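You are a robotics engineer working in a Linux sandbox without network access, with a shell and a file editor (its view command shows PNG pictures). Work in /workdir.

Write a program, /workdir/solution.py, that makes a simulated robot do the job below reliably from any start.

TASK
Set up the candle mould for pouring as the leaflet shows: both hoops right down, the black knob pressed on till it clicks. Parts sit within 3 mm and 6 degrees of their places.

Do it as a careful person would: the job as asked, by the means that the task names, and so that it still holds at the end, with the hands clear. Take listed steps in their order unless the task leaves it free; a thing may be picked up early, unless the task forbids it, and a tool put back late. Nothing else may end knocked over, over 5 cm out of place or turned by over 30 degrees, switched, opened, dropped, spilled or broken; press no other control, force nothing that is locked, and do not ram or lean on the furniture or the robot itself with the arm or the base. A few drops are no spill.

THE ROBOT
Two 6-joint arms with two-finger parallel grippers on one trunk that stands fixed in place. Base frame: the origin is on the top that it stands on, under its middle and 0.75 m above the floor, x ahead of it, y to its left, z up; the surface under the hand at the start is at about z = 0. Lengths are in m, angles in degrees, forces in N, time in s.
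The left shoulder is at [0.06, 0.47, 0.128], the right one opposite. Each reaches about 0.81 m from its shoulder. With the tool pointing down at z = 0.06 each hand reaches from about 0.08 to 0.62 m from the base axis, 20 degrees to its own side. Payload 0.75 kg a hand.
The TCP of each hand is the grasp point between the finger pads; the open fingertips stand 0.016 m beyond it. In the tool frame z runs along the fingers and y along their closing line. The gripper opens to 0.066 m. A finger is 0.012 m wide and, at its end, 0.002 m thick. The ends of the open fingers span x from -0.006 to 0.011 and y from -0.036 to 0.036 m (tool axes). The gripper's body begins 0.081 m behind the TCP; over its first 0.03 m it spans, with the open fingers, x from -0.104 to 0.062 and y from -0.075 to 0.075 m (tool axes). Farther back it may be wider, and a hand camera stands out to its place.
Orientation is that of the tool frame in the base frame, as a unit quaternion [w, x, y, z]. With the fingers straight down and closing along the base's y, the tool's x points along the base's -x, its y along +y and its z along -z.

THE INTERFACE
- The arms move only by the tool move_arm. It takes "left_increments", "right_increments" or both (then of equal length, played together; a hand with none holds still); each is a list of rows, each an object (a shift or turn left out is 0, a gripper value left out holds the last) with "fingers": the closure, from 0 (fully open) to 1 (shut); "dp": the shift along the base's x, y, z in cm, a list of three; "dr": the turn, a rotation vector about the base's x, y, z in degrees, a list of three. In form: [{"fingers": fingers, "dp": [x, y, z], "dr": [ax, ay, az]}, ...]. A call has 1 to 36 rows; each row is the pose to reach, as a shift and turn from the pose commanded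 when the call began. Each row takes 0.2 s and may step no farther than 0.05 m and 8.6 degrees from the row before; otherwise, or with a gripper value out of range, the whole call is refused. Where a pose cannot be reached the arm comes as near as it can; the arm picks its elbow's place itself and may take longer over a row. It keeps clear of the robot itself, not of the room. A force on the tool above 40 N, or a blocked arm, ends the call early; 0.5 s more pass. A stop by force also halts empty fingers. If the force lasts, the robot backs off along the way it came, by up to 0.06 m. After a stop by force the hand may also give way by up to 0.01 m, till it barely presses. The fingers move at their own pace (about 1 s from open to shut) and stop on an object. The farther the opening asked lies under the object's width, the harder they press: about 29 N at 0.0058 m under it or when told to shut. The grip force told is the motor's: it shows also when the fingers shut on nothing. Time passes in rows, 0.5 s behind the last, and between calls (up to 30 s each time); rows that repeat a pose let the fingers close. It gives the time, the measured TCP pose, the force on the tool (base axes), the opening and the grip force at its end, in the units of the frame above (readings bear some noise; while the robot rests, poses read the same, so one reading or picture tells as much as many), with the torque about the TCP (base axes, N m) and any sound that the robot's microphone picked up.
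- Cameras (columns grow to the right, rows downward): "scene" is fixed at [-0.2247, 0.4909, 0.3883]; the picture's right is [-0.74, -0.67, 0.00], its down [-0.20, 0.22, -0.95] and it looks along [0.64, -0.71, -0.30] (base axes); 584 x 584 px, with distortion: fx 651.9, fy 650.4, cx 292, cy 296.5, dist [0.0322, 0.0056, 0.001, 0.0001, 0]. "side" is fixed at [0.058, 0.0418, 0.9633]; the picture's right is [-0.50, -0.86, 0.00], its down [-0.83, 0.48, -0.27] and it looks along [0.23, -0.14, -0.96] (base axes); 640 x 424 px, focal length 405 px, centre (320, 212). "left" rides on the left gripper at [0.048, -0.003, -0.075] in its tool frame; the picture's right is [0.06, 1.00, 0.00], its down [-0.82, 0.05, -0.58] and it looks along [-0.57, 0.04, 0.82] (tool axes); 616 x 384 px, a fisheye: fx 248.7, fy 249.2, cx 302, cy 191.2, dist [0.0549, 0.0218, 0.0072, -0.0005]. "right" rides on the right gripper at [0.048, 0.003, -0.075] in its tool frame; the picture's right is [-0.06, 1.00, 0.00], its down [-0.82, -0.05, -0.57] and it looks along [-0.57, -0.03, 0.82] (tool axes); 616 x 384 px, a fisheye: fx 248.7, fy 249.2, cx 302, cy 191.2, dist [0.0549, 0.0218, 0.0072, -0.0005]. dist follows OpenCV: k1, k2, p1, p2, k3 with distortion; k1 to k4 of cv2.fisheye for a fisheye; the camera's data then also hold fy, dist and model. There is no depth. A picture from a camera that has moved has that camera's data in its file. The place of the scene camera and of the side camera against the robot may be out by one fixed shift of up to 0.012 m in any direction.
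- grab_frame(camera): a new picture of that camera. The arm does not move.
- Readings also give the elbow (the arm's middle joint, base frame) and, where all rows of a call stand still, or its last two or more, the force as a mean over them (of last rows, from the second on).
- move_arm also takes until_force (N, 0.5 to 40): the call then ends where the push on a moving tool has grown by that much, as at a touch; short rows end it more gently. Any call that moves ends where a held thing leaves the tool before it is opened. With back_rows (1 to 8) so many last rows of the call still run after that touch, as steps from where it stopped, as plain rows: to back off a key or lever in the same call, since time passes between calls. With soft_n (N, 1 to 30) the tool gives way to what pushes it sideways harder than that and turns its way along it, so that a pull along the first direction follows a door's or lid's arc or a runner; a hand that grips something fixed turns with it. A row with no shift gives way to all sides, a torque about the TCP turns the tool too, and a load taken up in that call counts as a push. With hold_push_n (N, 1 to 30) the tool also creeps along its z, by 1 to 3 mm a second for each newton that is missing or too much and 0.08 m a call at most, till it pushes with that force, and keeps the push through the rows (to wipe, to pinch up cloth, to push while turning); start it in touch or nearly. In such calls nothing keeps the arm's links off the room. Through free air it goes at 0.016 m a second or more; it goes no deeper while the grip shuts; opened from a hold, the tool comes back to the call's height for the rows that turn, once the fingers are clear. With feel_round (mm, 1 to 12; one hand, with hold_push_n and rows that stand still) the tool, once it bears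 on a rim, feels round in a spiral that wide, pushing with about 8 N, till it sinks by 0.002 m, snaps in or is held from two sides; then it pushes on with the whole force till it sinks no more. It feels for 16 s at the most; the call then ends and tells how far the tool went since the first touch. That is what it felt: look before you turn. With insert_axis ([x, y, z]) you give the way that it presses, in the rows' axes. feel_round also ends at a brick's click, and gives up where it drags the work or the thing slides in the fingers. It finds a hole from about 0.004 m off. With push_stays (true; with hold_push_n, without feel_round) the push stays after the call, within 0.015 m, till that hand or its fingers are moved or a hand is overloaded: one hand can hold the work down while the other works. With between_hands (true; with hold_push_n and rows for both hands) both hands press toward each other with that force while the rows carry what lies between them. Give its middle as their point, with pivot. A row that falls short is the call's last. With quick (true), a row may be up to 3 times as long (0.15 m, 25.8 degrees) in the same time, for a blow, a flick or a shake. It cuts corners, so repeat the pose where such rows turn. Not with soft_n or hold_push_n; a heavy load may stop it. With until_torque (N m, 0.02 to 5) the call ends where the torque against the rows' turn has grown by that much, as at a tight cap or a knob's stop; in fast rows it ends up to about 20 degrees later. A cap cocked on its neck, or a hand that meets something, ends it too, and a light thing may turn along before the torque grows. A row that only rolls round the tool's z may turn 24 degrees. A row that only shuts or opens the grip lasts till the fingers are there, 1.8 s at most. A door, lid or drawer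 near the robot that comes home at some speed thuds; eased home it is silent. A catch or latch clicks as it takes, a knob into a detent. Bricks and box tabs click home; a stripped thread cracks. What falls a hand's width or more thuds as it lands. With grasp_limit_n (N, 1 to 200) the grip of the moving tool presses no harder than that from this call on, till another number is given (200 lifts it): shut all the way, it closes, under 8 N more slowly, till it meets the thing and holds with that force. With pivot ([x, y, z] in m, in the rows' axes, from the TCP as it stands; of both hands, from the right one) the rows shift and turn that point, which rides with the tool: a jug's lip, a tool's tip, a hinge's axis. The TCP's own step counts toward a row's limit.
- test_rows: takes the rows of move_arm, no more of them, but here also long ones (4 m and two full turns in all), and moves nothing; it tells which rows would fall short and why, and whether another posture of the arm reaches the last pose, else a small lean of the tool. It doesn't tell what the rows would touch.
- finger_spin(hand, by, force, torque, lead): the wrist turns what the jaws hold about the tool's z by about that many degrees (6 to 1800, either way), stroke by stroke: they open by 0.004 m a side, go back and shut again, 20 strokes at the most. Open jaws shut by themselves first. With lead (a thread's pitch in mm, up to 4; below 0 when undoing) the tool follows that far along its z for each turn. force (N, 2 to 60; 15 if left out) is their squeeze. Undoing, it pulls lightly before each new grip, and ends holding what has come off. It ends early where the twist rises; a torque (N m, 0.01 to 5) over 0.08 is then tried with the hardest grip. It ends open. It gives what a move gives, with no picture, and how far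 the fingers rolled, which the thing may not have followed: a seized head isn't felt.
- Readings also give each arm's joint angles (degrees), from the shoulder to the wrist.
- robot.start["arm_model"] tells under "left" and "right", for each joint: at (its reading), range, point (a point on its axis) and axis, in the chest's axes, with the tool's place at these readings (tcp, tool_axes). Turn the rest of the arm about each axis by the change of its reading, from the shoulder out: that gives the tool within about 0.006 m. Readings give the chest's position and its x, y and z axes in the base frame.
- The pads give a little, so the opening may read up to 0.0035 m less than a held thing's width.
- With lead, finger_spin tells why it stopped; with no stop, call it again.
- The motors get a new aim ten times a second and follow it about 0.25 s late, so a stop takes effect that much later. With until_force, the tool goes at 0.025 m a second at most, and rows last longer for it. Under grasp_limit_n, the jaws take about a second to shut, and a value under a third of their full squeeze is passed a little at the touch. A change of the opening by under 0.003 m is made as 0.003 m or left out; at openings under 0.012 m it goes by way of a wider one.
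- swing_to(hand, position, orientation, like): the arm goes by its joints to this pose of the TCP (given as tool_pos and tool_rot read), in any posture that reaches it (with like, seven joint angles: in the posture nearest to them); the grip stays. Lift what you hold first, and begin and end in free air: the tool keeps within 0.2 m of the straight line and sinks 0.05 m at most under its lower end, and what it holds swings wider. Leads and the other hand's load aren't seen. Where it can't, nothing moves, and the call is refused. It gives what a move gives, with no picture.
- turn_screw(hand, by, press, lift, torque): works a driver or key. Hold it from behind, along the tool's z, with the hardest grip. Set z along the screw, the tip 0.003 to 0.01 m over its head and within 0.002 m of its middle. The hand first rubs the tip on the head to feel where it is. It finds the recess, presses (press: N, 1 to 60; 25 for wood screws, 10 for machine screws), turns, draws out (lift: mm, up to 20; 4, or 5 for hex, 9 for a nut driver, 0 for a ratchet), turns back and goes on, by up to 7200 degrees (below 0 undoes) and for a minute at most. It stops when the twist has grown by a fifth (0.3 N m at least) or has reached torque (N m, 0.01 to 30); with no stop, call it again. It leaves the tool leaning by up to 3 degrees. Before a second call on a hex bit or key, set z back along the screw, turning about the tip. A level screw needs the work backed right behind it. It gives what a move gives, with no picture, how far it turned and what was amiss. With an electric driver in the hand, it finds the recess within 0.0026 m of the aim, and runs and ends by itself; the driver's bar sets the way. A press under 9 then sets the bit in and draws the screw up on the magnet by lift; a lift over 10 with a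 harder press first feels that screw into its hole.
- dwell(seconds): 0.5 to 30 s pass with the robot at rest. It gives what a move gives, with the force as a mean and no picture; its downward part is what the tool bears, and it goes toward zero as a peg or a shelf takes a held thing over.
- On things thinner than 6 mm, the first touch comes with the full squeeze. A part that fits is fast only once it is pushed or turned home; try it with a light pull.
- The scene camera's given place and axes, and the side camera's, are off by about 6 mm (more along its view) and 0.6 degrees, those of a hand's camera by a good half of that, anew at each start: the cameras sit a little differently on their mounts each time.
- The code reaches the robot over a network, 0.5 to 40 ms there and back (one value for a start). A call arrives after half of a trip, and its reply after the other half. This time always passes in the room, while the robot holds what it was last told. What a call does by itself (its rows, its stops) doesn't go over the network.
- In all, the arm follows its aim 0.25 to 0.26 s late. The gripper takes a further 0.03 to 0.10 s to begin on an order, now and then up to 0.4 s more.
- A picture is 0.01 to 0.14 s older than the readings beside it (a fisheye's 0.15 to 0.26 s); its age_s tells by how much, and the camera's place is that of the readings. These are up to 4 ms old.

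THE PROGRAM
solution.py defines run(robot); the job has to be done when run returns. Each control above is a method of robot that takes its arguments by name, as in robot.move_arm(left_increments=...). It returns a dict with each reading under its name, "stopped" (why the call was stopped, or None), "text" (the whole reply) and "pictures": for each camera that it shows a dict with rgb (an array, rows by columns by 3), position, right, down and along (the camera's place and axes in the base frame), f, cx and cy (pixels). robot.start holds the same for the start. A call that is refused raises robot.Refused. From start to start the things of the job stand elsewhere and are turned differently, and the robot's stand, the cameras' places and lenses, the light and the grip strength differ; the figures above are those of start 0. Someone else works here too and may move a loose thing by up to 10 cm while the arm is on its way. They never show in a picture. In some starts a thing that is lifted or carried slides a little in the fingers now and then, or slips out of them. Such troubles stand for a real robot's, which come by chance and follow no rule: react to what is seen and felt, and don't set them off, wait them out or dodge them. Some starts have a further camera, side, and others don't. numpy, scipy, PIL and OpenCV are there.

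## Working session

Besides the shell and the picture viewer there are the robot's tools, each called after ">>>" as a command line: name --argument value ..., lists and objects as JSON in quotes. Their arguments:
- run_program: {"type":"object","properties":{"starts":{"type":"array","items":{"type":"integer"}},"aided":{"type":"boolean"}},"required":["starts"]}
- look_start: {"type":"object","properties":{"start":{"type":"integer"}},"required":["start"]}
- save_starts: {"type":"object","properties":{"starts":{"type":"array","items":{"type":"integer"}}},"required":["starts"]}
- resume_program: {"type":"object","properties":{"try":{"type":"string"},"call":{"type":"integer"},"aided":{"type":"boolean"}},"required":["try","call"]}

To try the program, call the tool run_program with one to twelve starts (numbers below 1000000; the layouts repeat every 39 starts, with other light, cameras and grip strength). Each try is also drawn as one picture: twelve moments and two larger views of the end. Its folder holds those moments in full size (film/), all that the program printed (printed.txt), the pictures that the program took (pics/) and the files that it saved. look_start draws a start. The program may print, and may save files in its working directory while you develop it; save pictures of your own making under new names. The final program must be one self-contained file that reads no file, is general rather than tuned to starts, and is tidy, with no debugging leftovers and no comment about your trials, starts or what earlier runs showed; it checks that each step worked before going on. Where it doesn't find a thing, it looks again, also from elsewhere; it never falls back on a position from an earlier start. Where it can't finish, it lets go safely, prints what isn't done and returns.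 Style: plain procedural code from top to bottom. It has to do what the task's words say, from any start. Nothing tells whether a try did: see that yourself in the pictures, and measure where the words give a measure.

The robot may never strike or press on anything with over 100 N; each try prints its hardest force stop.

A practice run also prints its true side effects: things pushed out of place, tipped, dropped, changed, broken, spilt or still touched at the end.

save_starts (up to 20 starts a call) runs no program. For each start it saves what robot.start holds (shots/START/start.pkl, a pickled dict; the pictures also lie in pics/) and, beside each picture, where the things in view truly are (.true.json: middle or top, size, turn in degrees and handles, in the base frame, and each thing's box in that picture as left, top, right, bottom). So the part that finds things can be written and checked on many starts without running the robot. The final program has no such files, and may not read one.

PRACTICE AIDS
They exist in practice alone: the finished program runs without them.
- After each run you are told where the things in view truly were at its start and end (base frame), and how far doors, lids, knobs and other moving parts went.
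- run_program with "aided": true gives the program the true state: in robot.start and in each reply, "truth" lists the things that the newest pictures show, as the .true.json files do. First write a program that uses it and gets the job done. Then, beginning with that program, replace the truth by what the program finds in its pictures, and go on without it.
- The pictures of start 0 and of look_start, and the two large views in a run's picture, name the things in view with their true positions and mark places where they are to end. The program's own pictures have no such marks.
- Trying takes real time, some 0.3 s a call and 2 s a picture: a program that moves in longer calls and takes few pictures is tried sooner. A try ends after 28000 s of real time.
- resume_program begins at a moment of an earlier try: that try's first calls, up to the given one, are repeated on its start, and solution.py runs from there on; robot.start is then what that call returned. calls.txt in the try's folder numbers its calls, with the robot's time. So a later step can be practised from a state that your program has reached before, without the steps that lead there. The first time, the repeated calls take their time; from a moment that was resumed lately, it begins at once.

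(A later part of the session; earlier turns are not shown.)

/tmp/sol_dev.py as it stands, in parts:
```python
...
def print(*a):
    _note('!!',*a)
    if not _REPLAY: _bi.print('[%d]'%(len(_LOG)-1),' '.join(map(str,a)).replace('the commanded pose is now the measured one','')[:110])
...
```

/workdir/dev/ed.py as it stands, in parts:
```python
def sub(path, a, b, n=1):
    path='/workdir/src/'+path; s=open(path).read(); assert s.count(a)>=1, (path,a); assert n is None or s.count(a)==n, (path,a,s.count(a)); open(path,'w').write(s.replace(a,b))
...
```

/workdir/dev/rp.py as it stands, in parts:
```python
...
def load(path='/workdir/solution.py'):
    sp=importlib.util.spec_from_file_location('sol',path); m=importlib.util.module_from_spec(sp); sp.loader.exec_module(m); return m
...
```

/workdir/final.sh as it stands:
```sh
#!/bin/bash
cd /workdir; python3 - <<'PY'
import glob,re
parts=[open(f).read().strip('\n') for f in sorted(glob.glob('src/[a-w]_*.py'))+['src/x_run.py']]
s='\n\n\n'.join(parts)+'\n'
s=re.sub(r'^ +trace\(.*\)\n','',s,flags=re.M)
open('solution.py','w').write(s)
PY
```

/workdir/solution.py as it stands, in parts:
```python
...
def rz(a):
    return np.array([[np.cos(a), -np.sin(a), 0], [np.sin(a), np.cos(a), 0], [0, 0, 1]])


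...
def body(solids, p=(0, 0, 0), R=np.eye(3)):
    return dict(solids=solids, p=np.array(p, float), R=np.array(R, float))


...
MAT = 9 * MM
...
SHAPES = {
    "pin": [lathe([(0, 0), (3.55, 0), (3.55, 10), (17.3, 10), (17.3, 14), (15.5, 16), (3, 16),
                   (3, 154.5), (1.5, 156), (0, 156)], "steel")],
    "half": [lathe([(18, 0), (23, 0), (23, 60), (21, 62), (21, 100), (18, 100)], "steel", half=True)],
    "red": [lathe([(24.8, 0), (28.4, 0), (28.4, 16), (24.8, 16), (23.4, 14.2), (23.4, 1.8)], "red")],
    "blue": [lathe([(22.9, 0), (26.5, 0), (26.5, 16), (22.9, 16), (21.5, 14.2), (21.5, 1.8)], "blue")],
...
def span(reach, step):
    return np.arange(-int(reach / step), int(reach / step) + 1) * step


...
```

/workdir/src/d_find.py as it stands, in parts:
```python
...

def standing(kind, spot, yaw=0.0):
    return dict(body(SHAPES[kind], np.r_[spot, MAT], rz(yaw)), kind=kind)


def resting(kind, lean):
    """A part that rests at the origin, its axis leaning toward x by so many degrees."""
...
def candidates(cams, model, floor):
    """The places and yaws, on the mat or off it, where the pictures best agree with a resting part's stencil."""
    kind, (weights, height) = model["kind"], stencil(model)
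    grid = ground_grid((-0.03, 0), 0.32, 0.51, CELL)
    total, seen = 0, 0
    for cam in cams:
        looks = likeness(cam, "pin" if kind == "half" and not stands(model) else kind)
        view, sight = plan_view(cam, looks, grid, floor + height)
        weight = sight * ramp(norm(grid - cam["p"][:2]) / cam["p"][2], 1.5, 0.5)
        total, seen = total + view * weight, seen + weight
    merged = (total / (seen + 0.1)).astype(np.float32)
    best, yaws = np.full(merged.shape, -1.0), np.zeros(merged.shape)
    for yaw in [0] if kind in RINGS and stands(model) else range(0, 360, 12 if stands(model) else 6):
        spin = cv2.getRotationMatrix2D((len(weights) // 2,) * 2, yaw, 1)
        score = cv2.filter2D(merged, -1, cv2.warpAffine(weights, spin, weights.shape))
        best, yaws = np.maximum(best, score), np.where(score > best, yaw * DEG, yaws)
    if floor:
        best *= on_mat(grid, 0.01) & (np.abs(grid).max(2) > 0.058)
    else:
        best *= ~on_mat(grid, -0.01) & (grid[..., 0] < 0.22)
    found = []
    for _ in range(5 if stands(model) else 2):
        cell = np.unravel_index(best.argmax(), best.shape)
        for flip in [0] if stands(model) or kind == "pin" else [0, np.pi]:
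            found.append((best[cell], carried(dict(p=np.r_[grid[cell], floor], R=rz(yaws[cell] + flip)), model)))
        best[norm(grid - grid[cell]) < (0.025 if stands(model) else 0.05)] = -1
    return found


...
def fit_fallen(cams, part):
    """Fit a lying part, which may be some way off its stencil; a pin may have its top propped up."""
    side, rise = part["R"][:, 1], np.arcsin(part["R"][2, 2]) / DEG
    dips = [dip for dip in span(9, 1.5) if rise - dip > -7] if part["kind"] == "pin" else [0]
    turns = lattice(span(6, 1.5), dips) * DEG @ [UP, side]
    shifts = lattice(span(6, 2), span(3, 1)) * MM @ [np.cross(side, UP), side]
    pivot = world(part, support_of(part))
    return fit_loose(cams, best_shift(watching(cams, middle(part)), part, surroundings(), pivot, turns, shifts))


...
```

```bash
cd /workdir; grep -ln "standing(" dev/*.py | head -20; python3 - <<'E'
import sys; sys.path.insert(0,'dev')
from ed import sub
sub('d_find.py','''def standing(kind, spot, yaw=0.0):
    return dict(body(SHAPES[kind], np.r_[spot, MAT], rz(yaw)), kind=kind)


''','')
sub('d_find.py','view, sight = plan_view','plan, sight = plan_view')
sub('d_find.py','total + view * weight','total + plan * weight')
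sub('d_find.py','dips = [dip for dip in span(9, 1.5) if rise - dip > -7]','dips = [angle for angle in span(9, 1.5) if rise - angle > -7]')
E
cat dev/ed.py; cat >> src/z_dev.py <<'E'

def standing(kind, spot, yaw=0.0):
    return dict(body(SHAPES[kind], np.r_[spot, MAT], rz(yaw)), kind=kind)
E
./final.sh; python3 -m py_compile solution.py && python3 dev/unused.py; awk 'length>120' solution.py
```

```text
dev/plan39.py
dev/t10.py
dev/t11.py
dev/t19.py
def sub(path, a, b, n=1):
    path='/workdir/src/'+path; s=open(path).read(); assert s.count(a)>=1, (path,a); assert n is None or s.count(a)==n, (path,a,s.count(a)); open(path,'w').write(s.replace(a,b))
def fn(path, name, new, upto=None):
    """replace top-level function name (through upto) by new text"""
    import re
    path='/workdir/src/'+path; s=open(path).read(); i=s.index('def '+name+'('); k=s.index('def '+upto+'(') if upto else i
    m=re.search(r'\n\n\n(?=\S)',s[k:]); j=k+m.end() if m else len(s)
    open(path,'w').write(s[:i]+(new.strip('\n')+'\n\n\n' if new.strip() else '')+s[j:])
unused globals {'run'}
lattice UNDEFINED {'axes'}
```

>>> run_program --starts '[170,171,172,173,174,175,176,177,178,179,180,181]'

```text
start 170: the program ran to its end; ended at 592 s after 250 calls; force stops 0; side effects: none; picture: runs/028_start170/film.png
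truly, at the start (base frame, m): wick pin middle [0.307, 0.041, 0.02], turned -119.0 degrees; mould half middle [0.277, 0.103, 0.059], turned -87.0 degrees; mould half middle [0.248, -0.105, 0.059], turned 140.0 degrees; large hoop middle [0.232, -0.221, 0.017], turned 19.0 degrees; small hoop middle [0.321, -0.289, 0.017], turned -96.0 degrees; pouring collar middle [0.522, -0.224, 0.023], turned 72.0 degrees; centring bar middle [0.429, -0.433, 0.016], turned -26.0 degrees; wick knob middle [0.413, 0.201, 0.02], turned 62.0 degrees; tea towel middle [0.421, 0.5, 0.003], its own corners [[0.536, 0.667, 0.001], [0.531, 0.665, 0.003], [0.532, 0.659, 0.004], [0.532, 0.654, 0.006]], 26% lying open; mould base middle [0.365, -0.115, 0.022], turned -90.0 degrees; mould kit board middle [0.385, -0.115, 0.011], turned -90.0 degrees
truly, at the end (base frame, m): wick pin middle [0.365, -0.115, 0.093], turned -35.0 degrees; mould half middle [0.365, -0.126, 0.075], turned -90.0 degrees; mould half middle [0.365, -0.103, 0.075], turned 90.0 degrees; large hoop middle [0.365, -0.114, 0.043], turned 14.0 degrees; small hoop middle [0.365, -0.115, 0.095], turned -81.0 degrees; pouring collar middle [0.365, -0.115, 0.127], turned 31.0 degrees; centring bar middle [0.365, -0.115, 0.148], turned 90.0 degrees; wick knob middle [0.365, -0.115, 0.168], turned 17.0 degrees; tea towel middle [0.421, 0.5, 0.003], its own corners [[0.536, 0.667, 0.001], [0.531, 0.665, 0.003], [0.532, 0.659, 0.004], [0.532, 0.654, 0.006]], 26% lying open
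bar: the right arm was stopped: stopped in row 6 (right hand): the held thing left the tool; the commanded pose is now the measured one
The mould is set up.

start 171: the program ran to its end; ended at 553 s after 237 calls; force stops 0; side effects: none; picture: runs/028_start171/film.png
truly, at the start (base frame, m): wick pin middle [0.403, -0.061, 0.087], turned 4.0 degrees; mould half middle [0.181, -0.081, 0.059], turned 165.0 degrees; mould half middle [0.299, 0.156, 0.059], turned -75.0 degrees; large hoop middle [0.224, -0.229, 0.017], turned -154.0 degrees; small hoop middle [0.291, -0.376, 0.017], turned 48.0 degrees; pouring collar middle [0.475, -0.149, 0.023], turned 83.0 degrees; centring bar middle [0.395, -0.381, 0.016], turned 29.0 degrees; wick knob middle [0.369, 0.167, 0.02], turned 98.0 degrees; mould base middle [0.315, -0.115, 0.022], turned -90.0 degrees; mould kit board middle [0.335, -0.115, 0.011], turned -90.0 degrees; mould leaflet middle [0.62, -0.115, 0.133], turned -90.0 degrees
truly, at the end (base frame, m): wick pin middle [0.315, -0.115, 0.093], turned 4.0 degrees; mould half middle [0.315, -0.126, 0.075], turned -90.0 degrees; mould half middle [0.315, -0.103, 0.075], turned 90.0 degrees; large hoop middle [0.315, -0.115, 0.043], turned 159.0 degrees; small hoop middle [0.315, -0.115, 0.095], turned 78.0 degrees; pouring collar middle [0.315, -0.114, 0.127], turned 38.0 degrees; centring bar middle [0.315, -0.115, 0.148], turned 90.0 degrees; wick knob middle [0.315, -0.115, 0.168], turned 54.0 degrees; tea towel middle [0.371, 0.5, 0.003], its own corners [[0.486, 0.667, 0.001], [0.481, 0.665, 0.003], [0.482, 0.659, 0.004], [0.482, 0.654, 0.006]], 26% lying open; mould base middle [0.315, -0.115, 0.022], turned -90.0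 degrees
The mould is set up.

start 172: the program ran to its end; ended at 754 s after 337 calls; force stops 0; side effects: none; picture: runs/028_start172/film.png
truly, at the start (base frame, m): wick pin middle [0.387, -0.24, 0.087], turned -72.0 degrees; mould half middle [0.324, -0.247, 0.059], turned -78.0 degrees; mould half middle [0.27, 0.123, 0.059], turned -144.0 degrees; large hoop middle [0.219, -0.214, 0.017], turned -23.0 degrees; small hoop middle [0.237, -0.393, 0.017], turned -173.0 degrees; pouring collar middle [0.501, -0.247, 0.023], turned 116.0 degrees; centring bar middle [0.428, -0.367, 0.02], turned 145.0 degrees; wick knob middle [0.428, 0.143, 0.02], turned 14.0 degrees; tea towel middle [0.421, 0.5, 0.003], its own corners [[0.536, 0.667, 0.001], [0.531, 0.665, 0.003], [0.532, 0.659, 0.004], [0.532, 0.654, 0.006]], 26% lying open; mould base middle [0.365, -0.115, 0.022], turned -90.0 degrees; mould kit board middle [0.385, -0.115, 0.011], turned -90.0 degrees
truly, at the end (base frame, m): wick pin middle [0.365, -0.115, 0.093], turned -44.0 degrees; mould half middle [0.365, -0.103, 0.075], turned 89.0 degrees; mould half middle [0.365, -0.126, 0.075], turned -91.0 degrees; large hoop middle [0.365, -0.115, 0.043], turned -23.0 degrees; small hoop middle [0.365, -0.115, 0.095], turned -145.0 degrees; pouring collar middle [0.365, -0.115, 0.127], turned 165.0 degrees; centring bar middle [0.364, -0.115, 0.148], turned 89.0 degrees; wick knob middle [0.365, -0.115, 0.168], turned 25.0 degrees; tea towel middle [0.421, 0.5, 0.003], its own corners [[0.536, 0.667, 0.001], [0.531, 0.665, 0.003], [0.532, 0.659, 0.004], [0.532, 0.654, 0.006]], 26% lying open
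first half: the left arm was stopped: stopped in row 6 (left hand): the held thing left the tool; the commanded pose is now the measured one
bar: the right arm was stopped: stopped in row 10 (right hand): the held thing left the tool; the commanded pose is now the measured one
The mould is set up.

start 173: the program ran to its end; ended at 566 s after 243 calls; force stops 0; side effects: none; picture: runs/028_start173/film.png
truly, at the start (base frame, m): wick pin middle [0.52, -0.075, 0.087], turned 177.0 degrees; mould half middle [0.234, -0.077, 0.059], turned 139.0 degrees; mould half middle [0.328, 0.068, 0.059], turned -25.0 degrees; large hoop middle [0.241, -0.265, 0.017], turned 150.0 degrees; small hoop middle [0.282, -0.456, 0.017], turned 163.0 degrees; pouring collar middle [0.499, -0.216, 0.023], turned 163.0 degrees; centring bar middle [0.491, -0.45, 0.016], turned 28.0 degrees; wick knob middle [0.477, 0.068, 0.02], turned -4.0 degrees; tea towel middle [0.422, 0.4, 0.003], its own corners [[0.536, 0.567, 0.001], [0.531, 0.565, 0.003], [0.532, 0.558, 0.004], [0.532, 0.554, 0.006]], 26% lying open; mould base middle [0.365, -0.215, 0.022], turned -90.0 degrees; mould kit board middle [0.385, -0.215, 0.011], turned -90.0 degrees; mould leaflet middle [0.67, -0.215, 0.133], turned -90.0 degrees
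truly, at the end (base frame, m): wick pin middle [0.365, -0.215, 0.093], turned 176.0 degrees; mould half middle [0.365, -0.204, 0.075], turned 90.0 degrees; mould half middle [0.365, -0.226, 0.075], turned -90.0 degrees; large hoop middle [0.366, -0.215, 0.043], turned 20.0 degrees; small hoop middle [0.365, -0.215, 0.095], turned -166.0 degrees; pouring collar middle [0.365, -0.216, 0.127], turned -167.0 degrees; centring bar middle [0.365, -0.215, 0.148], turned 91.0 degrees; wick knob middle [0.365, -0.215, 0.168], turned -64.0 degrees; tea towel middle [0.422, 0.4, 0.003], its own corners [[0.536, 0.567, 0.001], [0.531, 0.565, 0.003], [0.532, 0.558, 0.004], [0.532, 0.554, 0.006]], 26% lying open; mould base middle [0.365, -0.215, 0.022], turned -90.0 degrees; mould kit board middle [0.385, -0.215, 0.011], turned -90.0 degrees
large hoop: it isn't where it was
The mould is set up.

start 174: the program ran to its end; ended at 580 s after 245 calls; force stops 0; side effects: none; picture: runs/028_start174/film.png
truly, at the start (base frame, m): wick pin middle [0.326, 0.064, 0.087], turned -171.0 degrees; mould half middle [0.187, 0.001, 0.059], turned 89.0 degrees; mould half middle [0.202, 0.122, 0.059], turned 29.0 degrees; large hoop middle [0.265, -0.245, 0.017], turned -90.0 degrees; small hoop middle [0.173, -0.266, 0.017], turned -138.0 degrees; pouring collar middle [0.454, 0.04, 0.023], turned -167.0 degrees; centring bar middle [0.376, -0.405, 0.016], turned 151.0 degrees; wick knob middle [0.32, 0.202, 0.02], turned -33.0 degrees; tea towel middle [0.371, 0.5, 0.003], its own corners [[0.486, 0.667, 0.001], [0.481, 0.665, 0.003], [0.482, 0.659, 0.004], [0.482, 0.654, 0.006]], 26% lying open; mould base middle [0.315, -0.115, 0.022], turned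 -90.0 degrees; mould kit board middle [0.335, -0.115, 0.011], turned -90.0 degrees; ball finial middle [0.41, -0.16, 0.672], turned -90.0 degrees; mould leaflet middle [0.62, -0.115, 0.133], turned -90.0 degrees; lantern kit board middle [0.525, -0.115, 0.662], turned -90.0 degrees; pillar candle middle [0.41, -0.08, 0.695], turned -90.0 degrees
truly, at the end (base frame, m): wick pin middle [0.315, -0.115, 0.093], turned -170.0 degrees; mould half middle [0.315, -0.103, 0.075], turned 90.0 degrees; mould half middle [0.315, -0.126, 0.075], turned -90.0 degrees; large hoop middle [0.315, -0.115, 0.043], turned -29.0 degrees; small hoop middle [0.315, -0.115, 0.095], turned -135.0 degrees; pouring collar middle [0.315, -0.114, 0.127], turned -151.0 degrees; centring bar middle [0.315, -0.115, 0.148], turned -86.0 degrees; wick knob middle [0.315, -0.115, 0.168], turned -63.0 degrees; tea towel middle [0.371, 0.5, 0.003], its own corners [[0.486, 0.667, 0.001], [0.481, 0.665, 0.003], [0.482, 0.659, 0.004], [0.482, 0.654, 0.006]], 26% lying open
The mould is set up.

start 175: the program ran to its end; ended at 639 s after 280 calls; force stops 0; side effects: none; picture: runs/028_start175/film.png
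truly, at the start (base frame, m): wick pin middle [0.379, 0.014, 0.087], turned 1.0 degrees; mould half middle [0.334, 0.128, 0.059], turned 52.0 degrees; mould half middle [0.264, 0.033, 0.059], turned 1.0 degrees; large hoop middle [0.281, -0.245, 0.017], turned -114.0 degrees; small hoop middle [0.349, -0.347, 0.017], turned 20.0 degrees; pouring collar middle [0.489, -0.049, 0.023], turned -18.0 degrees; centring bar middle [0.425, -0.383, 0.016], turned 69.0 degrees; wick knob middle [0.393, 0.112, 0.02], turned 104.0 degrees; tea towel middle [0.422, 0.5, 0.003], its own corners [[0.536, 0.667, 0.001], [0.531, 0.665, 0.003], [0.532, 0.658, 0.004], [0.532, 0.654, 0.006]], 26% lying open; mould base middle [0.365, -0.115, 0.022], turned -90.0 degrees; mould kit board middle [0.385, -0.115, 0.011], turned -90.0 degrees; mould leaflet middle [0.67, -0.115, 0.133], turned -90.0 degrees
truly, at the end (base frame, m): wick pin middle [0.365, -0.115, 0.093], turned -15.0 degrees; mould half middle [0.365, -0.127, 0.075], turned -89.0 degrees; mould half middle [0.364, -0.103, 0.075], turned 91.0 degrees; large hoop middle [0.365, -0.115, 0.043], turned -130.0 degrees; small hoop middle [0.365, -0.115, 0.095], turned 49.0 degrees; pouring collar middle [0.365, -0.115, 0.127], turned -33.0 degrees; centring bar middle [0.365, -0.115, 0.148], turned -93.0 degrees; wick knob middle [0.365, -0.115, 0.168], turned 44.0 degrees; tea towel middle [0.422, 0.5, 0.003], its own corners [[0.536, 0.667, 0.001], [0.531, 0.665, 0.003], [0.532, 0.658, 0.004], [0.532, 0.654, 0.006]], 26% lying open
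The mould is set up.

start 176: the program ran to its end; ended at 357 s after 92 calls; force stops 0; side effects: mould shell is still touched; picture: runs/028_start176/film.png
truly, at the start (base frame, m): wick pin middle [0.489, -0.216, 0.087], turned -119.0 degrees; mould half middle [0.227, 0.075, 0.059], turned -90.0 degrees; mould half middle [0.304, -0.01, 0.059], turned 122.0 degrees; large hoop middle [0.274, -0.241, 0.017], turned -117.0 degrees; small hoop middle [0.254, -0.374, 0.017], turned -36.0 degrees; pouring collar middle [0.487, -0.34, 0.023], turned -72.0 degrees; centring bar middle [0.437, -0.413, 0.016], turned -13.0 degrees; wick knob middle [0.361, 0.167, 0.02], turned -130.0 degrees; tea towel middle [0.421, 0.5, 0.003], its own corners [[0.536, 0.667, 0.001], [0.531, 0.665, 0.003], [0.532, 0.659, 0.004], [0.532, 0.654, 0.006]], 26% lying open; mould base middle [0.365, -0.115, 0.022], turned -90.0 degrees; mould kit board middle [0.385, -0.115, 0.011], turned -90.0 degrees
truly, at the end (base frame, m): wick pin middle [0.366, -0.114, 0.093], turned -104.0 degrees; mould half middle [0.227, 0.075, 0.059], turned -90.0 degrees; mould half middle [0.284, 0.017, 0.039], turned -147.0 degrees; large hoop middle [0.274, -0.241, 0.017], turned -117.0 degrees; small hoop middle [0.254, -0.374, 0.017], turned -36.0 degrees; pouring collar middle [0.487, -0.34, 0.023], turned -72.0 degrees; centring bar middle [0.437, -0.413, 0.016], turned -13.0 degrees; wick knob middle [0.361, 0.167, 0.02], turned -130.0 degrees; mould base middle [0.365, -0.115, 0.022], turned -90.0 degrees; mould kit board middle [0.385, -0.115, 0.011], turned -90.0 degrees; tea towel middle [0.421, 0.5, 0.003], its own corners [[0.536, 0.667, 0.001], [0.531,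 0.665, 0.003], [0.532, 0.659, 0.004], [0.532, 0.654, 0.006]], 26% lying open; mould leaflet middle [0.67, -0.115, 0.133], turned -90.0 degrees
first half: the right arm was stopped: stopped in row 5 (right hand): the held thing left the tool; the commanded pose is now the measured one
first half: there is no place to put it
first half: there is no place to put it
first half: there is no place to put it
first half: there is no place to put it
first half: there is no place to put it
first half: there is no place to put it
first half: there is no place to put it
first half: there is no place to put it
first half: there is no place to put it
first half: there is no place to put it
first half: there is no place to put it
first half: there is no place to put it
first half: there is no place to put it
first half: there is no place to put it
first half: there is no place to put it
first half: there is no place to put it
first half: there is no place to put it
first half: there is no place to put it
first half: there is no place to put it
first half: there is no place to put it
clearing up: there is no place to put it
clearing up: there is no place to put it
clearing up: there is no place to put it
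clearing up: there is no place to put it
Not done: first half, second half, large hoop, small hoop, collar, bar, knob

start 177: the program ran to its end; ended at 693 s after 336 calls; force stops 0; side effects: none; picture: runs/028_start177/film.png
truly, at the start (base frame, m): wick pin middle [0.487, 0.025, 0.087], turned -35.0 degrees; mould half middle [0.224, -0.123, 0.059], turned -169.0 degrees; mould half middle [0.33, 0.165, 0.059], turned -107.0 degrees; large hoop middle [0.229, -0.237, 0.017], turned 154.0 degrees; small hoop middle [0.26, -0.363, 0.017], turned 131.0 degrees; pouring collar middle [0.468, -0.178, 0.023], turned 101.0 degrees; centring bar middle [0.466, -0.374, 0.016], turned -145.0 degrees; wick knob middle [0.453, 0.186, 0.02], turned -25.0 degrees; mould base middle [0.365, -0.115, 0.022], turned -90.0 degrees; mould kit board middle [0.385, -0.115, 0.011], turned -90.0 degrees; mould leaflet middle [0.67, -0.115, 0.133], turned -90.0 degrees
truly, at the end (base frame, m): wick pin middle [0.365, -0.115, 0.093], turned -31.0 degrees; mould half middle [0.366, -0.126, 0.075], turned -88.0 degrees; mould half middle [0.365, -0.103, 0.075], turned 92.0 degrees; large hoop middle [0.365, -0.115, 0.043], turned 138.0 degrees; small hoop middle [0.365, -0.114, 0.095], turned 145.0 degrees; pouring collar middle [0.366, -0.114, 0.127], turned 146.0 degrees; centring bar middle [0.365, -0.114, 0.148], turned -91.0 degrees; wick knob middle [0.365, -0.115, 0.168], turned -70.0 degrees; tea towel middle [0.421, 0.5, 0.003], its own corners [[0.536, 0.667, 0.001], [0.531, 0.665, 0.003], [0.532, 0.659, 0.004], [0.532, 0.654, 0.006]], 26% lying open
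The mould is set up.

start 178: the program ran to its end; ended at 601 s after 265 calls; force stops 0; side effects: none; picture: runs/028_start178/film.png
truly, at the start (base frame, m): wick pin middle [0.544, 0.019, 0.051], turned -93.0 degrees; mould half middle [0.263, -0.045, 0.059], turned 28.0 degrees; mould half middle [0.243, 0.042, 0.059], turned 73.0 degrees; large hoop middle [0.243, -0.197, 0.017], turned 145.0 degrees; small hoop middle [0.273, -0.314, 0.017], turned -19.0 degrees; pouring collar middle [0.486, -0.113, 0.023], turned -61.0 degrees; centring bar middle [0.457, -0.415, 0.016], turned -83.0 degrees; wick knob middle [0.361, 0.168, 0.02], turned -149.0 degrees; tea towel middle [0.421, 0.5, 0.003], its own corners [[0.536, 0.667, 0.001], [0.531, 0.665, 0.003], [0.532, 0.659, 0.004], [0.532, 0.654, 0.006]], 26% lying open; mould base middle [0.365, -0.115, 0.022], turned -90.0 degrees; mould kit board middle [0.385, -0.115, 0.011], turned -90.0 degrees; mould leaflet middle [0.67, -0.115, 0.133], turned -90.0 degrees
truly, at the end (base frame, m): wick pin middle [0.365, -0.115, 0.093], turned -12.0 degrees; mould half middle [0.365, -0.126, 0.075], turned -90.0 degrees; mould half middle [0.365, -0.103, 0.075], turned 90.0 degrees; large hoop middle [0.365, -0.114, 0.043], turned -166.0 degrees; small hoop middle [0.365, -0.115, 0.095], turned -1.0 degrees; pouring collar middle [0.365, -0.115, 0.127], turned -16.0 degrees; centring bar middle [0.365, -0.115, 0.148], turned -91.0 degrees; wick knob middle [0.365, -0.115, 0.168], turned -164.0 degrees; tea towel middle [0.421, 0.5, 0.003], its own corners [[0.536, 0.667, 0.001], [0.531, 0.665, 0.003], [0.532, 0.659, 0.004], [0.532, 0.654, 0.006]], 26% lying open
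large hoop: it isn't where it was
The mould is set up.

start 179: the program ran to its end; ended at 597 s after 254 calls; force stops 0; side effects: none; picture: runs/028_start179/film.png
truly, at the start (base frame, m): wick pin middle [0.471, -0.171, 0.087], turned -125.0 degrees; mould half middle [0.294, -0.006, 0.059], turned -122.0 degrees; mould half middle [0.25, 0.165, 0.059], turned -12.0 degrees; large hoop middle [0.289, -0.256, 0.017], turned -173.0 degrees; small hoop middle [0.315, -0.335, 0.017], turned -90.0 degrees; pouring collar middle [0.514, 0.047, 0.023], turned -93.0 degrees; centring bar middle [0.394, -0.41, 0.016], turned -48.0 degrees; wick knob middle [0.4, 0.167, 0.02], turned 47.0 degrees; tea towel middle [0.421, 0.5, 0.003], its own corners [[0.536, 0.667, 0.001], [0.531, 0.665, 0.003], [0.532, 0.659, 0.004], [0.532, 0.654, 0.006]], 26% lying open; mould base middle [0.365, -0.115, 0.022], turned -90.0 degrees; ball finial middle [0.46, -0.16, 0.672], turned -90.0 degrees; mould kit board middle [0.385, -0.115, 0.011], turned -90.0 degrees
truly, at the end (base frame, m): wick pin middle [0.365, -0.115, 0.093], turned -64.0 degrees; mould half middle [0.366, -0.103, 0.075], turned 86.0 degrees; mould half middle [0.364, -0.126, 0.075], turned -94.0 degrees; large hoop middle [0.366, -0.114, 0.043], turned 170.0 degrees; small hoop middle [0.366, -0.115, 0.095], turned -73.0 degrees; pouring collar middle [0.366, -0.115, 0.127], turned -77.0 degrees; centring bar middle [0.364, -0.116, 0.148], turned 90.0 degrees; wick knob middle [0.365, -0.115, 0.168], turned 47.0 degrees; tea towel middle [0.421, 0.5, 0.003], its own corners [[0.536, 0.667, 0.001], [0.531, 0.665, 0.003], [0.532, 0.659, 0.004], [0.532, 0.654, 0.006]], 26%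 lying open
knob: it isn't where it was
The mould is set up.

start 180: the program ran to its end; ended at 577 s after 251 calls; force stops 0; side effects: none; picture: runs/028_start180/film.png
truly, at the start (base frame, m): wick pin middle [0.433, 0.088, 0.087], turned 95.0 degrees; mould half middle [0.272, -0.063, 0.059], turned -3.0 degrees; mould half middle [0.281, 0.12, 0.059], turned -177.0 degrees; large hoop middle [0.238, -0.16, 0.017], turned 8.0 degrees; small hoop middle [0.259, -0.346, 0.017], turned 59.0 degrees; pouring collar middle [0.517, 0.045, 0.023], turned -9.0 degrees; centring bar middle [0.445, -0.432, 0.016], turned 135.0 degrees; wick knob middle [0.437, 0.156, 0.02], turned -86.0 degrees; mould base middle [0.365, -0.115, 0.022], turned -90.0 degrees; mould kit board middle [0.385, -0.115, 0.011], turned -90.0 degrees; mould leaflet middle [0.67, -0.115, 0.133], turned -90.0 degrees; pillar candle middle [0.46, -0.08, 0.695], turned -90.0 degrees
truly, at the end (base frame, m): wick pin middle [0.365, -0.115, 0.093], turned 85.0 degrees; mould half middle [0.366, -0.104, 0.075], turned 89.0 degrees; mould half middle [0.365, -0.127, 0.075], turned -91.0 degrees; large hoop middle [0.365, -0.115, 0.043], turned -34.0 degrees; small hoop middle [0.365, -0.116, 0.095], turned 75.0 degrees; pouring collar middle [0.366, -0.115, 0.127], turned -9.0 degrees; centring bar middle [0.366, -0.115, 0.148], turned -90.0 degrees; wick knob middle [0.366, -0.115, 0.168], turned -101.0 degrees
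The mould is set up.

start 181: the program ran to its end; ended at 516 s after 223 calls; force stops 0; side effects: none; picture: runs/028_start181/film.png
truly, at the start (base frame, m): wick pin middle [0.343, -0.005, 0.087], turned -47.0 degrees; mould half middle [0.201, -0.11, 0.059], turned 64.0 degrees; mould half middle [0.204, -0.019, 0.059], turned -133.0 degrees; large hoop middle [0.203, -0.233, 0.017], turned -98.0 degrees; small hoop middle [0.221, -0.333, 0.017], turned -164.0 degrees; pouring collar middle [0.446, -0.138, 0.023], turned -112.0 degrees; centring bar middle [0.328, -0.349, 0.02], turned -149.0 degrees; wick knob middle [0.351, 0.176, 0.02], turned 123.0 degrees; tea towel middle [0.372, 0.5, 0.003], its own corners [[0.486, 0.667, 0.001], [0.481, 0.665, 0.003], [0.482, 0.658, 0.004], [0.482, 0.654, 0.006]], 26% lying open; mould base middle [0.315, -0.115, 0.022], turned -90.0 degrees; mould kit board middle [0.335, -0.115, 0.011], turned -90.0 degrees; lantern kit board middle [0.525, -0.115, 0.662], turned -90.0 degrees
truly, at the end (base frame, m): wick pin middle [0.315, -0.115, 0.093], turned -47.0 degrees; mould half middle [0.315, -0.103, 0.075], turned 90.0 degrees; mould half middle [0.315, -0.126, 0.075], turned -90.0 degrees; large hoop middle [0.315, -0.114, 0.043], turned -98.0 degrees; small hoop middle [0.315, -0.115, 0.095], turned -150.0 degrees; pouring collar middle [0.315, -0.115, 0.127], turned -110.0 degrees; centring bar middle [0.315, -0.115, 0.148], turned -90.0 degrees; wick knob middle [0.315, -0.115, 0.168], turned 48.0 degrees; tea towel middle [0.372, 0.5, 0.003], its own corners [[0.486, 0.667, 0.001], [0.481, 0.665, 0.003], [0.482, 0.658, 0.004], [0.482, 0.654, 0.006]], 26% lying open
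collar: it isn't where it was
The mould is set up.
```

View /workdir/runs/028_start176/film.png

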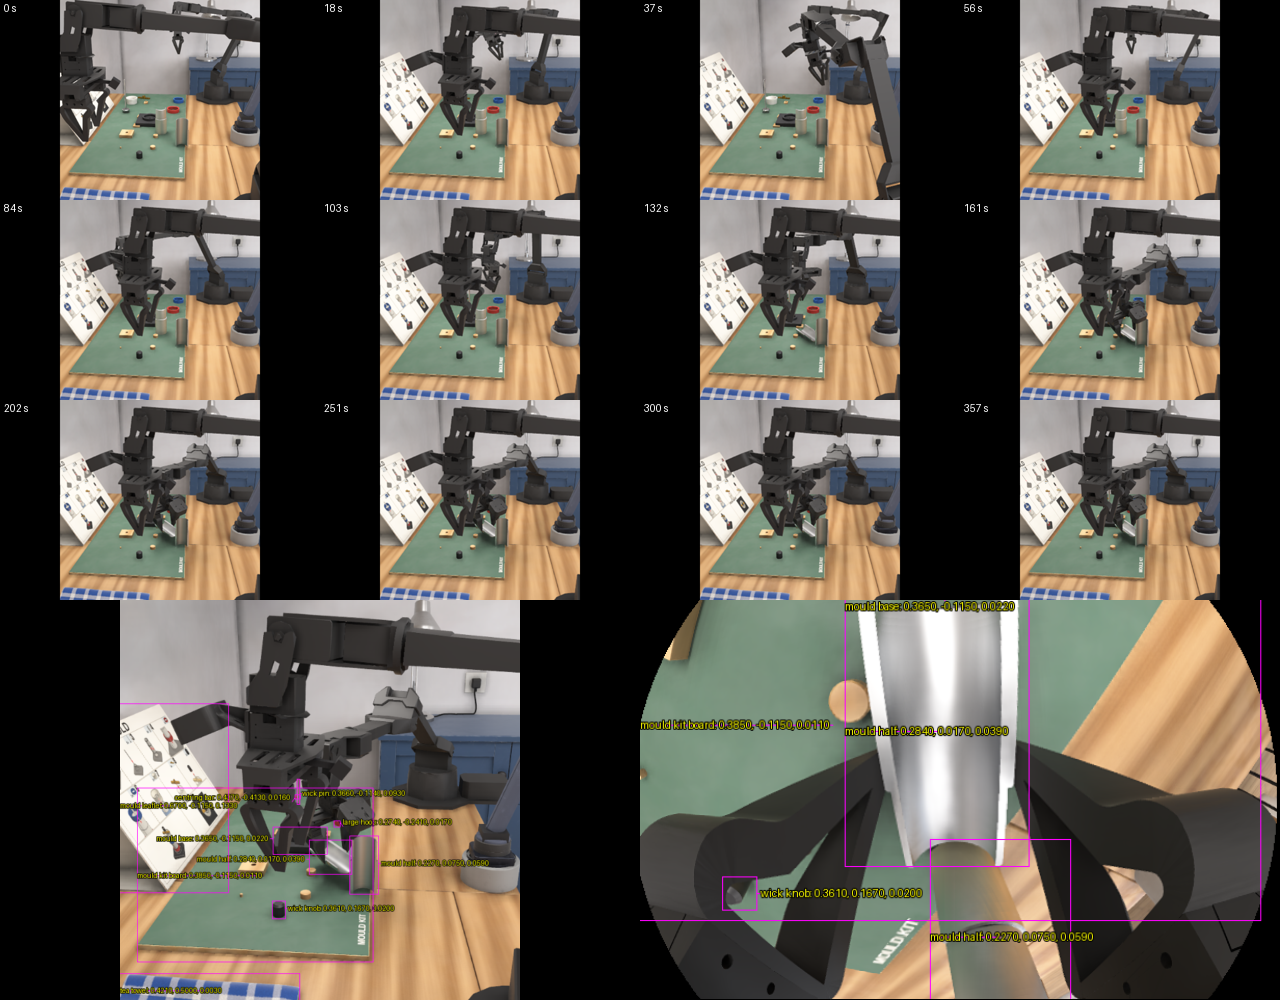

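```bash
cd /workdir; cp solution.py src_025/final_028.py; for s in 163 166; do echo "--- $s"; grep -v "settle\|register" runs/027_start$s/notes.txt | sed -n '/first half/,$p' | cut -c1-170 | head -40; done; cat dev/hook_drop2.py; ls dev
```

```text
--- 163
== first half (call 46, pic 16)
  take first half 0.49 right tilt 0 open 56 pinch (8.0 0.0 90.0) (-143.8 133.3 9.1)
  fit pic17 first half 0.33/103 (-143.9 132.7 8.9) moved (-0.1 -0.6 -0.2) (-0.1 0.1 4.0)
  fit pic18 first half 0.67/271 (-143.0 134.0 9.2) moved (0.9 1.3 0.3) (0.3 -0.1 -4.1)
  shut 39.4
== first half (call 53, pic 18)
  DROP first half [-0.078 -0.016  0.138] 33 51
  call 55 ['heard: thud']
!! first half: dropped by the harness
== first half (call 55, pic 18)
== first half (call 60, pic 20)
  take first half 11.38 right tilt 85 open 60 pinch (2.0 0.0 35.0) (-95.0 -76.1 31.7)
  fit pic21 first half 0.73/249 (-95.8 -76.3 32.2) moved (-0.8 -0.2 0.5) (2.3 0.2 0.1)
  fit pic22 first half 0.75/344 (-95.8 -75.6 32.0) moved (-0.0 0.7 -0.2) (0.1 0.1 -0.3)
  shut 44.8
== first half (call 70, pic 22)
!! first half: there is no place to put it
== first half (call 70, pic 22)
!! first half: there is no place to put it
== first half (call 71, pic 22)
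!! first half: there is no place to put it
== first half (call 72, pic 22)
!! first half: there is no place to put it
== first half (call 73, pic 22)
!! first half: there is no place to put it
== first half (call 74, pic 22)
!! first half: there is no place to put it
== first half (call 75, pic 22)
!! first half: there is no place to put it
== first half (call 76, pic 22)
!! first half: there is no place to put it
== first half (call 77, pic 22)
!! first half: there is no place to put it
== first half (call 78, pic 22)
!! first half: there is no place to put it
== first half (call 79, pic 22)
!! first half: there is no place to put it
== first half (call 80, pic 22)
!! first half: there is no place to put it
== first half (call 81, pic 22)
--- 166
== first half (call 71, pic 18)
  take first half 0.12 right tilt 0 open 56 pinch (8.0 0.0 90.0) (-96.7 -47.1 9.0)
  fit pic19 first half 0.55/133 (-95.6 -46.6 8.1) moved (1.1 0.4 -0.9) (-0.0 -0.0 -0.4)
  fit pic20 first half 0.44/133 (-95.9 -46.9 8.3) moved (-0.3 -0.2 0.1) (0.2 -0.2 -0.1)
  shut 40.6
== first half (call 77, pic 20)
  DROP first half [-0.037 -0.053  0.048] 12 19
!! first half: dropped by the harness
== first half (call 79, pic 20)
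== first half (call 86, pic 22)
  take first half 6.17 right tilt 65 open 60 pinch (2.0 0.0 50.0) (-47.5 -84.2 31.9)
  fit pic23 first half 0.65/206 (-47.6 -83.8 31.6) moved (-0.1 0.4 -0.3) (-0.4 -0.0 -0.1)
  fit pic24 first half 0.61/293 (-47.1 -83.8 31.3) moved (0.5 -0.0 -0.2) (0.4 -0.2 0.0)
  shut 44.5
== first half (call 94, pic 24)
  call 96 ['stopped in row 9 (right hand): the held thing left the tool; the commanded pose is now the measured one']
!! first half: the right arm was stopped: stopped in row 9 (right hand): the held thing left the tool; the commanded pose is now the measured one
== first half (call 96, pic 24)
== first half (call 103, pic 26)
  take first half 6.31 right tilt 85 open 60 pinch (2.0 0.0 50.0) (32.6 -191.3 31.7)
  fit pic27 first half 0.46/81 (32.2 -191.2 31.4) moved (-0.4 0.0 -0.3) (0.3 -0.3 0.2)
  fit pic28 first half 0.69/329 (32.4 -190.9 32.1) moved (0.2 0.3 0.7) (-0.9 1.6 -0.2)
  shut 44.5
== first half (call 111, pic 28)
!! first half: there is no place to put it
== first half (call 111, pic 28)
!! first half: there is no place to put it
== first half (call 112, pic 28)
!! first half: there is no place to put it
== first half (call 113, pic 28)
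!! first half: there is no place to put it
== first half (call 114, pic 28)
!! first half: there is no place to put it
== first half (call 115, pic 28)
!! first half: there is no place to put it
== first half (call 116, pic 28)
!! first half: there is no place to put it
== first half (call 117, pic 28)
!! first half: there is no place to put it
== first half (call 118, pic 28)

# dev: drop parts once, somewhere on the way to the mould
_drive=drive; _seat_part=seat_part; _DROPPED=set(); _ARMED=[]
def seat_part(robot,hand,name,yaw):
    if name in WHICH and name not in _DROPPED: _ARMED.append(name)
    _seat_part(robot,hand,name,yaw)
def drive(robot,hand,path,fingers=None,free=True):
    if _ARMED and ARM[hand]['holds']:
        name=_ARMED.pop(); _DROPPED.add(name)
        rng=np.random.default_rng(int(ARM['left']['lens']['focal'][0]*1000)+len(name))
        k=max(1,int(len(path)*rng.uniform(0.45,1.0)))
        _drive(robot,hand,path[:k],fingers,free)
        _note('  DROP',name,held_part(hand)['p'].round(3),k,len(path))
        _drive(robot,hand,(path[k:]+[path[-1]]*3)[:3],0.0,False)
        raise RuntimeError('dropped by the harness')
    return _drive(robot,hand,path,fingers,free)
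_install=install
def install(robot,name):
    return name in UPTO and _install(robot,name)
G2.pkl
V.pkl
W.pkl
an1.py
an2.py
an3.py
ba.py
cam.py
collect.py
cover.py
ed.py
geo.py
heldstat.py
hook_drop.py
hook_drop2.py
jstat.py
kin.py
lib0.py
lib1.py
mont.py
plan39.py
replay.py
rp.py
rstat.py
show.py
t1.py
t10.py
t11.py
t12.py
t13.py
t14.py
t15.py
t16.py
t17.py
t18.py
t19.py
t2.py
t20.py
t21.py
t22.py
t23.py
t24.py
t25.py
t3.py
t4.py
t5.py
t6.py
t7.py
t8.py
t9.py
unused.py
vis.py
zoom.py
```

```bash
cd /workdir; for s in 157 164; do echo "--- $s"; grep -v "settle\|register" runs/027_start$s/notes.txt | sed -n '/first half/,$p' | cut -c1-170 | head -42; done; cat dev/show.py; cat dev/t17.py; python3 -c "
import pickle
L=pickle.load(open('runs/027_start157/log.pkl','rb'))
m=L[0][2]['arm_model']['right']
for j in m['joints'] if 'joints' in m else m: print(j if not isinstance(j,dict) else j.get('range'))
"
```

```text
--- 157
== first half (call 52, pic 16)
  take first half 0.37 right tilt 0 open 56 pinch (8.0 0.0 90.0) (-109.6 3.8 8.9)
  fit pic17 first half 0.37/89 (-110.0 4.6 8.5) moved (-0.4 0.8 -0.4) (-0.0 -0.0 -0.6)
  fit pic18 first half 0.43/143 (-109.8 4.7 8.6) moved (0.2 0.1 0.1) (-0.1 -0.0 0.0)
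  shut 40.6
== first half (call 60, pic 18)
  DROP first half [-0.041 -0.032  0.065] 27 42
!! first half: dropped by the harness
== first half (call 62, pic 18)
!! first half: it is nowhere to be seen
!! Not done: first half, second half, large hoop, small hoop, collar, bar, knob
cpu 46 s, calls 96, pictures 32
--- 164
== first half (call 49, pic 16)
  take first half 0.26 right tilt 0 open 56 pinch (8.0 0.0 90.0) (-107.0 31.4 9.1)
  fit pic17 first half 0.46/119 (-107.6 30.6 8.6) moved (-0.6 -0.8 -0.5) (0.2 0.2 0.7)
  fit pic18 first half 0.42/145 (-107.5 30.1 9.8) moved (0.1 -0.5 1.2) (-0.1 0.0 -0.1)
  shut 40.5
== first half (call 55, pic 18)
  DROP first half [-0.077 -0.059  0.07 ] 11 18
!! first half: dropped by the harness
== first half (call 57, pic 18)
== first half (call 64, pic 20)
  take first half 12.94 right tilt 65 open 60 pinch (2.0 0.0 35.0) (-69.0 -97.1 31.6)
  fit pic21 first half 0.69/216 (-69.1 -96.0 31.7) moved (-0.1 1.1 0.1) (0.4 1.0 -0.1)
  fit pic22 first half 0.76/337 (-69.3 -95.2 31.5) moved (-0.2 0.8 -0.2) (0.3 -0.7 0.4)
  shut 3.5
!! first half: the fingers missed it
== first half (call 73, pic 22)
== first half (call 80, pic 24)
  take first half 7.57 right tilt 75 open 60 pinch (2.0 0.0 50.0) (-47.5 -108.2 31.7)
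  fit pic25 first half 0.78/174 (-47.6 -108.2 30.7) moved (-0.2 -0.1 -1.0) (-0.2 0.2 -0.1)
  fit pic26 first half 0.75/370 (-47.8 -108.2 31.3) moved (-0.2 0.1 0.6) (1.6 1.9 0.1)
  shut 44.6
== first half (call 89, pic 26)
  held pic27 first half 0.76/341 at (-119.7 59.7 26.4) change (0.5 0.2 0.1) (-0.9 -0.2 -0.3)
  foot put (-120.2 60.6 10.4) [-0.6, -4.0, 3.7]
  call 97 ["right hand out of reach, approached as far as the arm can: row 5 (row 5: the arm would meet the robot's body; short by 0.013 m and 0.0 degrees)"]
== first half (call 97, pic 27)
  take first half 0.25 right tilt 0 open 56 pinch (8.0 0.0 90.0) (-120.2 60.6 9.0)
  fit pic28 first half 0.04/10 (-122.1 60.2 10.1) moved (-1.9 -0.4 1.1) (-1.5 1.1 -2.0)
!! first half: it isn't where it was
== first half (call 100, pic 28)
== first half (call 106, pic 30)
  take first half inf None None (-116.1 54.0 31.8)
!! first half: neither hand can get at it
== first half (call 106, pic 30)
== first half (call 110, pic 32)
  take first half inf None None (-116.0 53.9 29.9)
!! first half: neither hand can get at it
== first half (call 110, pic 32)
== first half (call 114, pic 34)
  take first half inf None None (-116.3 53.1 32.2)
!! first half: neither hand can get at it
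== first half (call 114, pic 34)
"""show.py RUN:pic,pic ... [z] [raw]"""
from collect import *
S=load(); ims=[]
for a in sys.argv[1:]:
    if ':' not in a: continue
    run,pics=a.split(':'); D=collect(run)
    for p in map(int,pics.split(',')):
        es=[e for e in D['events'] if e['pic']==p]; sets=[]
        if es:
            e=es[-1]; state(S,e); cam=full(S,D,e['cam'],p)
            if 'raw' not in sys.argv: sets=[(S.seen_edges(cam,e['part'],S.surroundings(cam,e['part'].get('name')))['uv'],(255,0,255)),(S.seen_edges(cam,S.body(S.BOARD+S.BASE),S.things(cam))['uv'],(0,255,255))]
        else: cam=dict(img=D['rgb'][p-1].astype(np.float32))
        ims.append(draw(cam,sets,2.2 if 'z' in sys.argv else 1,(175,0,435,220) if 'z' in sys.argv else None,text=f'{run[4:]} {p}'))
tile(ims,3)
"""t17.py RUN:name[:pic,pic]  -> run find() and list the candidates"""
from collect import *
import time
S=load(); ims=[]
def hook(tag,*a):
    if tag=='candidate': p=a[2]; print('   floor %.0f lean %.0f score %.2f fit %.2f/%.0f'%(a[3]*1e3,a[4],a[1],p['fit'],p['support']),(S.middle(p)*1e3).round(),p['R'][:,2]) if p['fit']>.25 else 0
S._HOOK[:]=[hook]
for a in sys.argv[1:]:
    run,name,*pics=a.split(':'); D=collect(run); name=name.replace('_',' ')
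    if pics:
        pics=list(map(int,pics[0].split(','))); state(S,D['looks'][pics[0]]); cams=[full(S,D,D['looks'][p]['cam'],p) for p in pics]
    else:
        cams=survey(S,D); S.PARTS.clear(); S.SCENE.update(board=S.body(S.BOARD),base=S.body(S.BASE))
        for h in S.HANDS: S.ARM[h]['holds']=None
    t=time.time(); print(a); ok=S.find(cams,name); print('  ->',ok,'%.1fs'%(time.time()-t))
    if ok:
        b=S.PARTS[name]; cam=S.watching(cams,S.middle(b))[0]; u,v=S.project(cam,S.middle(b)).astype(int); u=np.clip(u,100,516); v=np.clip(v,90,294)
        ims.append(draw(cam,[(S.seen_edges(cam,b,S.surroundings(None,name))['uv'],(255,0,255))],2.2,(u-100,v-90,u+100,v+90),text=a[4:]))
if ims: tile(ims,4)
at
range
point
axis
slides
tcp
tool_axes
```

```bash
cd /workdir/dev; python3 -c "
import pickle
L=pickle.load(open('../runs/027_start157/log.pkl','rb'))
m=L[0][2]['arm_model']['right']; print(m['range'])
"; python3 show.py 027_start157:19,20,21 027_start164:22,27,28,29,30,32 raw; cat collect.py
```

```text
[[-175.0, 175.0], [-104.0, 70.0], [0.0, 0.0], [2.0, 178.0], [-175.0, 175.0], [-105.0, 126.0], [-175.0, 175.0]]
"""Replay runs with their own solution.py and store every picture with the state at that time."""
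from rp import *
import copy,io,contextlib
def collect(run):
    out=f'/workdir/runs/{run}/cams.pkl'
    if os.path.exists(out): return pickle.load(open(out,'rb'))
    S=load(f'/workdir/runs/{run}/solution.py'); D=dict(events=[],survey=None)
    def slim(cam): return {k:v for k,v in cam.items() if k not in('img','green','looks','grain','free')}
    def hook(tag,*a):
        if tag in('fit','held','judge'): D['events'].append(dict(tag=tag,pic=S._npic(),cam=slim(a[0]),part=a[1],was=a[2],PARTS=dict(S.PARTS),SCENE=dict(S.SCENE),holds={h:S.ARM[h]['holds'] for h in S.HANDS}))
    D['looks']={}; lk=S.look
    def l(robot,hand):
        c=lk(robot,hand); D['looks'][S._npic()]=dict(cam=slim(c),PARTS=dict(S.PARTS),SCENE=dict(S.SCENE),holds={h:S.ARM[h]['holds'] for h in S.HANDS}); return c
    S.look=l
    gb=S.get_bearings
    def g(robot):
        c=gb(robot); D['survey']=[slim(x) for x in c]; return c
    S.get_bearings=g; S._HOOK.append(hook); F=Fake(run)
    with contextlib.redirect_stdout(io.StringIO()):
        try: S.run(F)
        except End: pass
    D['rgb']=[list(r['pictures'].values())[0]['rgb'] for n,k,r in F.L if n=='grab_frame']
    pickle.dump(D,open(out,'wb')); return D
def full(S,D,cam,pic):
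    img=S.blur(D['rgb'][pic-1],0.6); return dict(cam,img=img,green=S.greenness(img))
def survey(S,D): return [full(S,D,c,i+1) for i,c in enumerate(D['survey'])]
def state(S,e):
    S.PARTS.clear(); S.PARTS.update(e['PARTS']); S.SCENE.update(e['SCENE'])
    for h in S.HANDS: S.ARM[h]['holds']=e['holds'][h]
if __name__=='__main__':
    from multiprocessing import Pool
    def f(r): collect(r); return r
    with Pool(2) as p: print(p.map(f,sys.argv[1:]))
```

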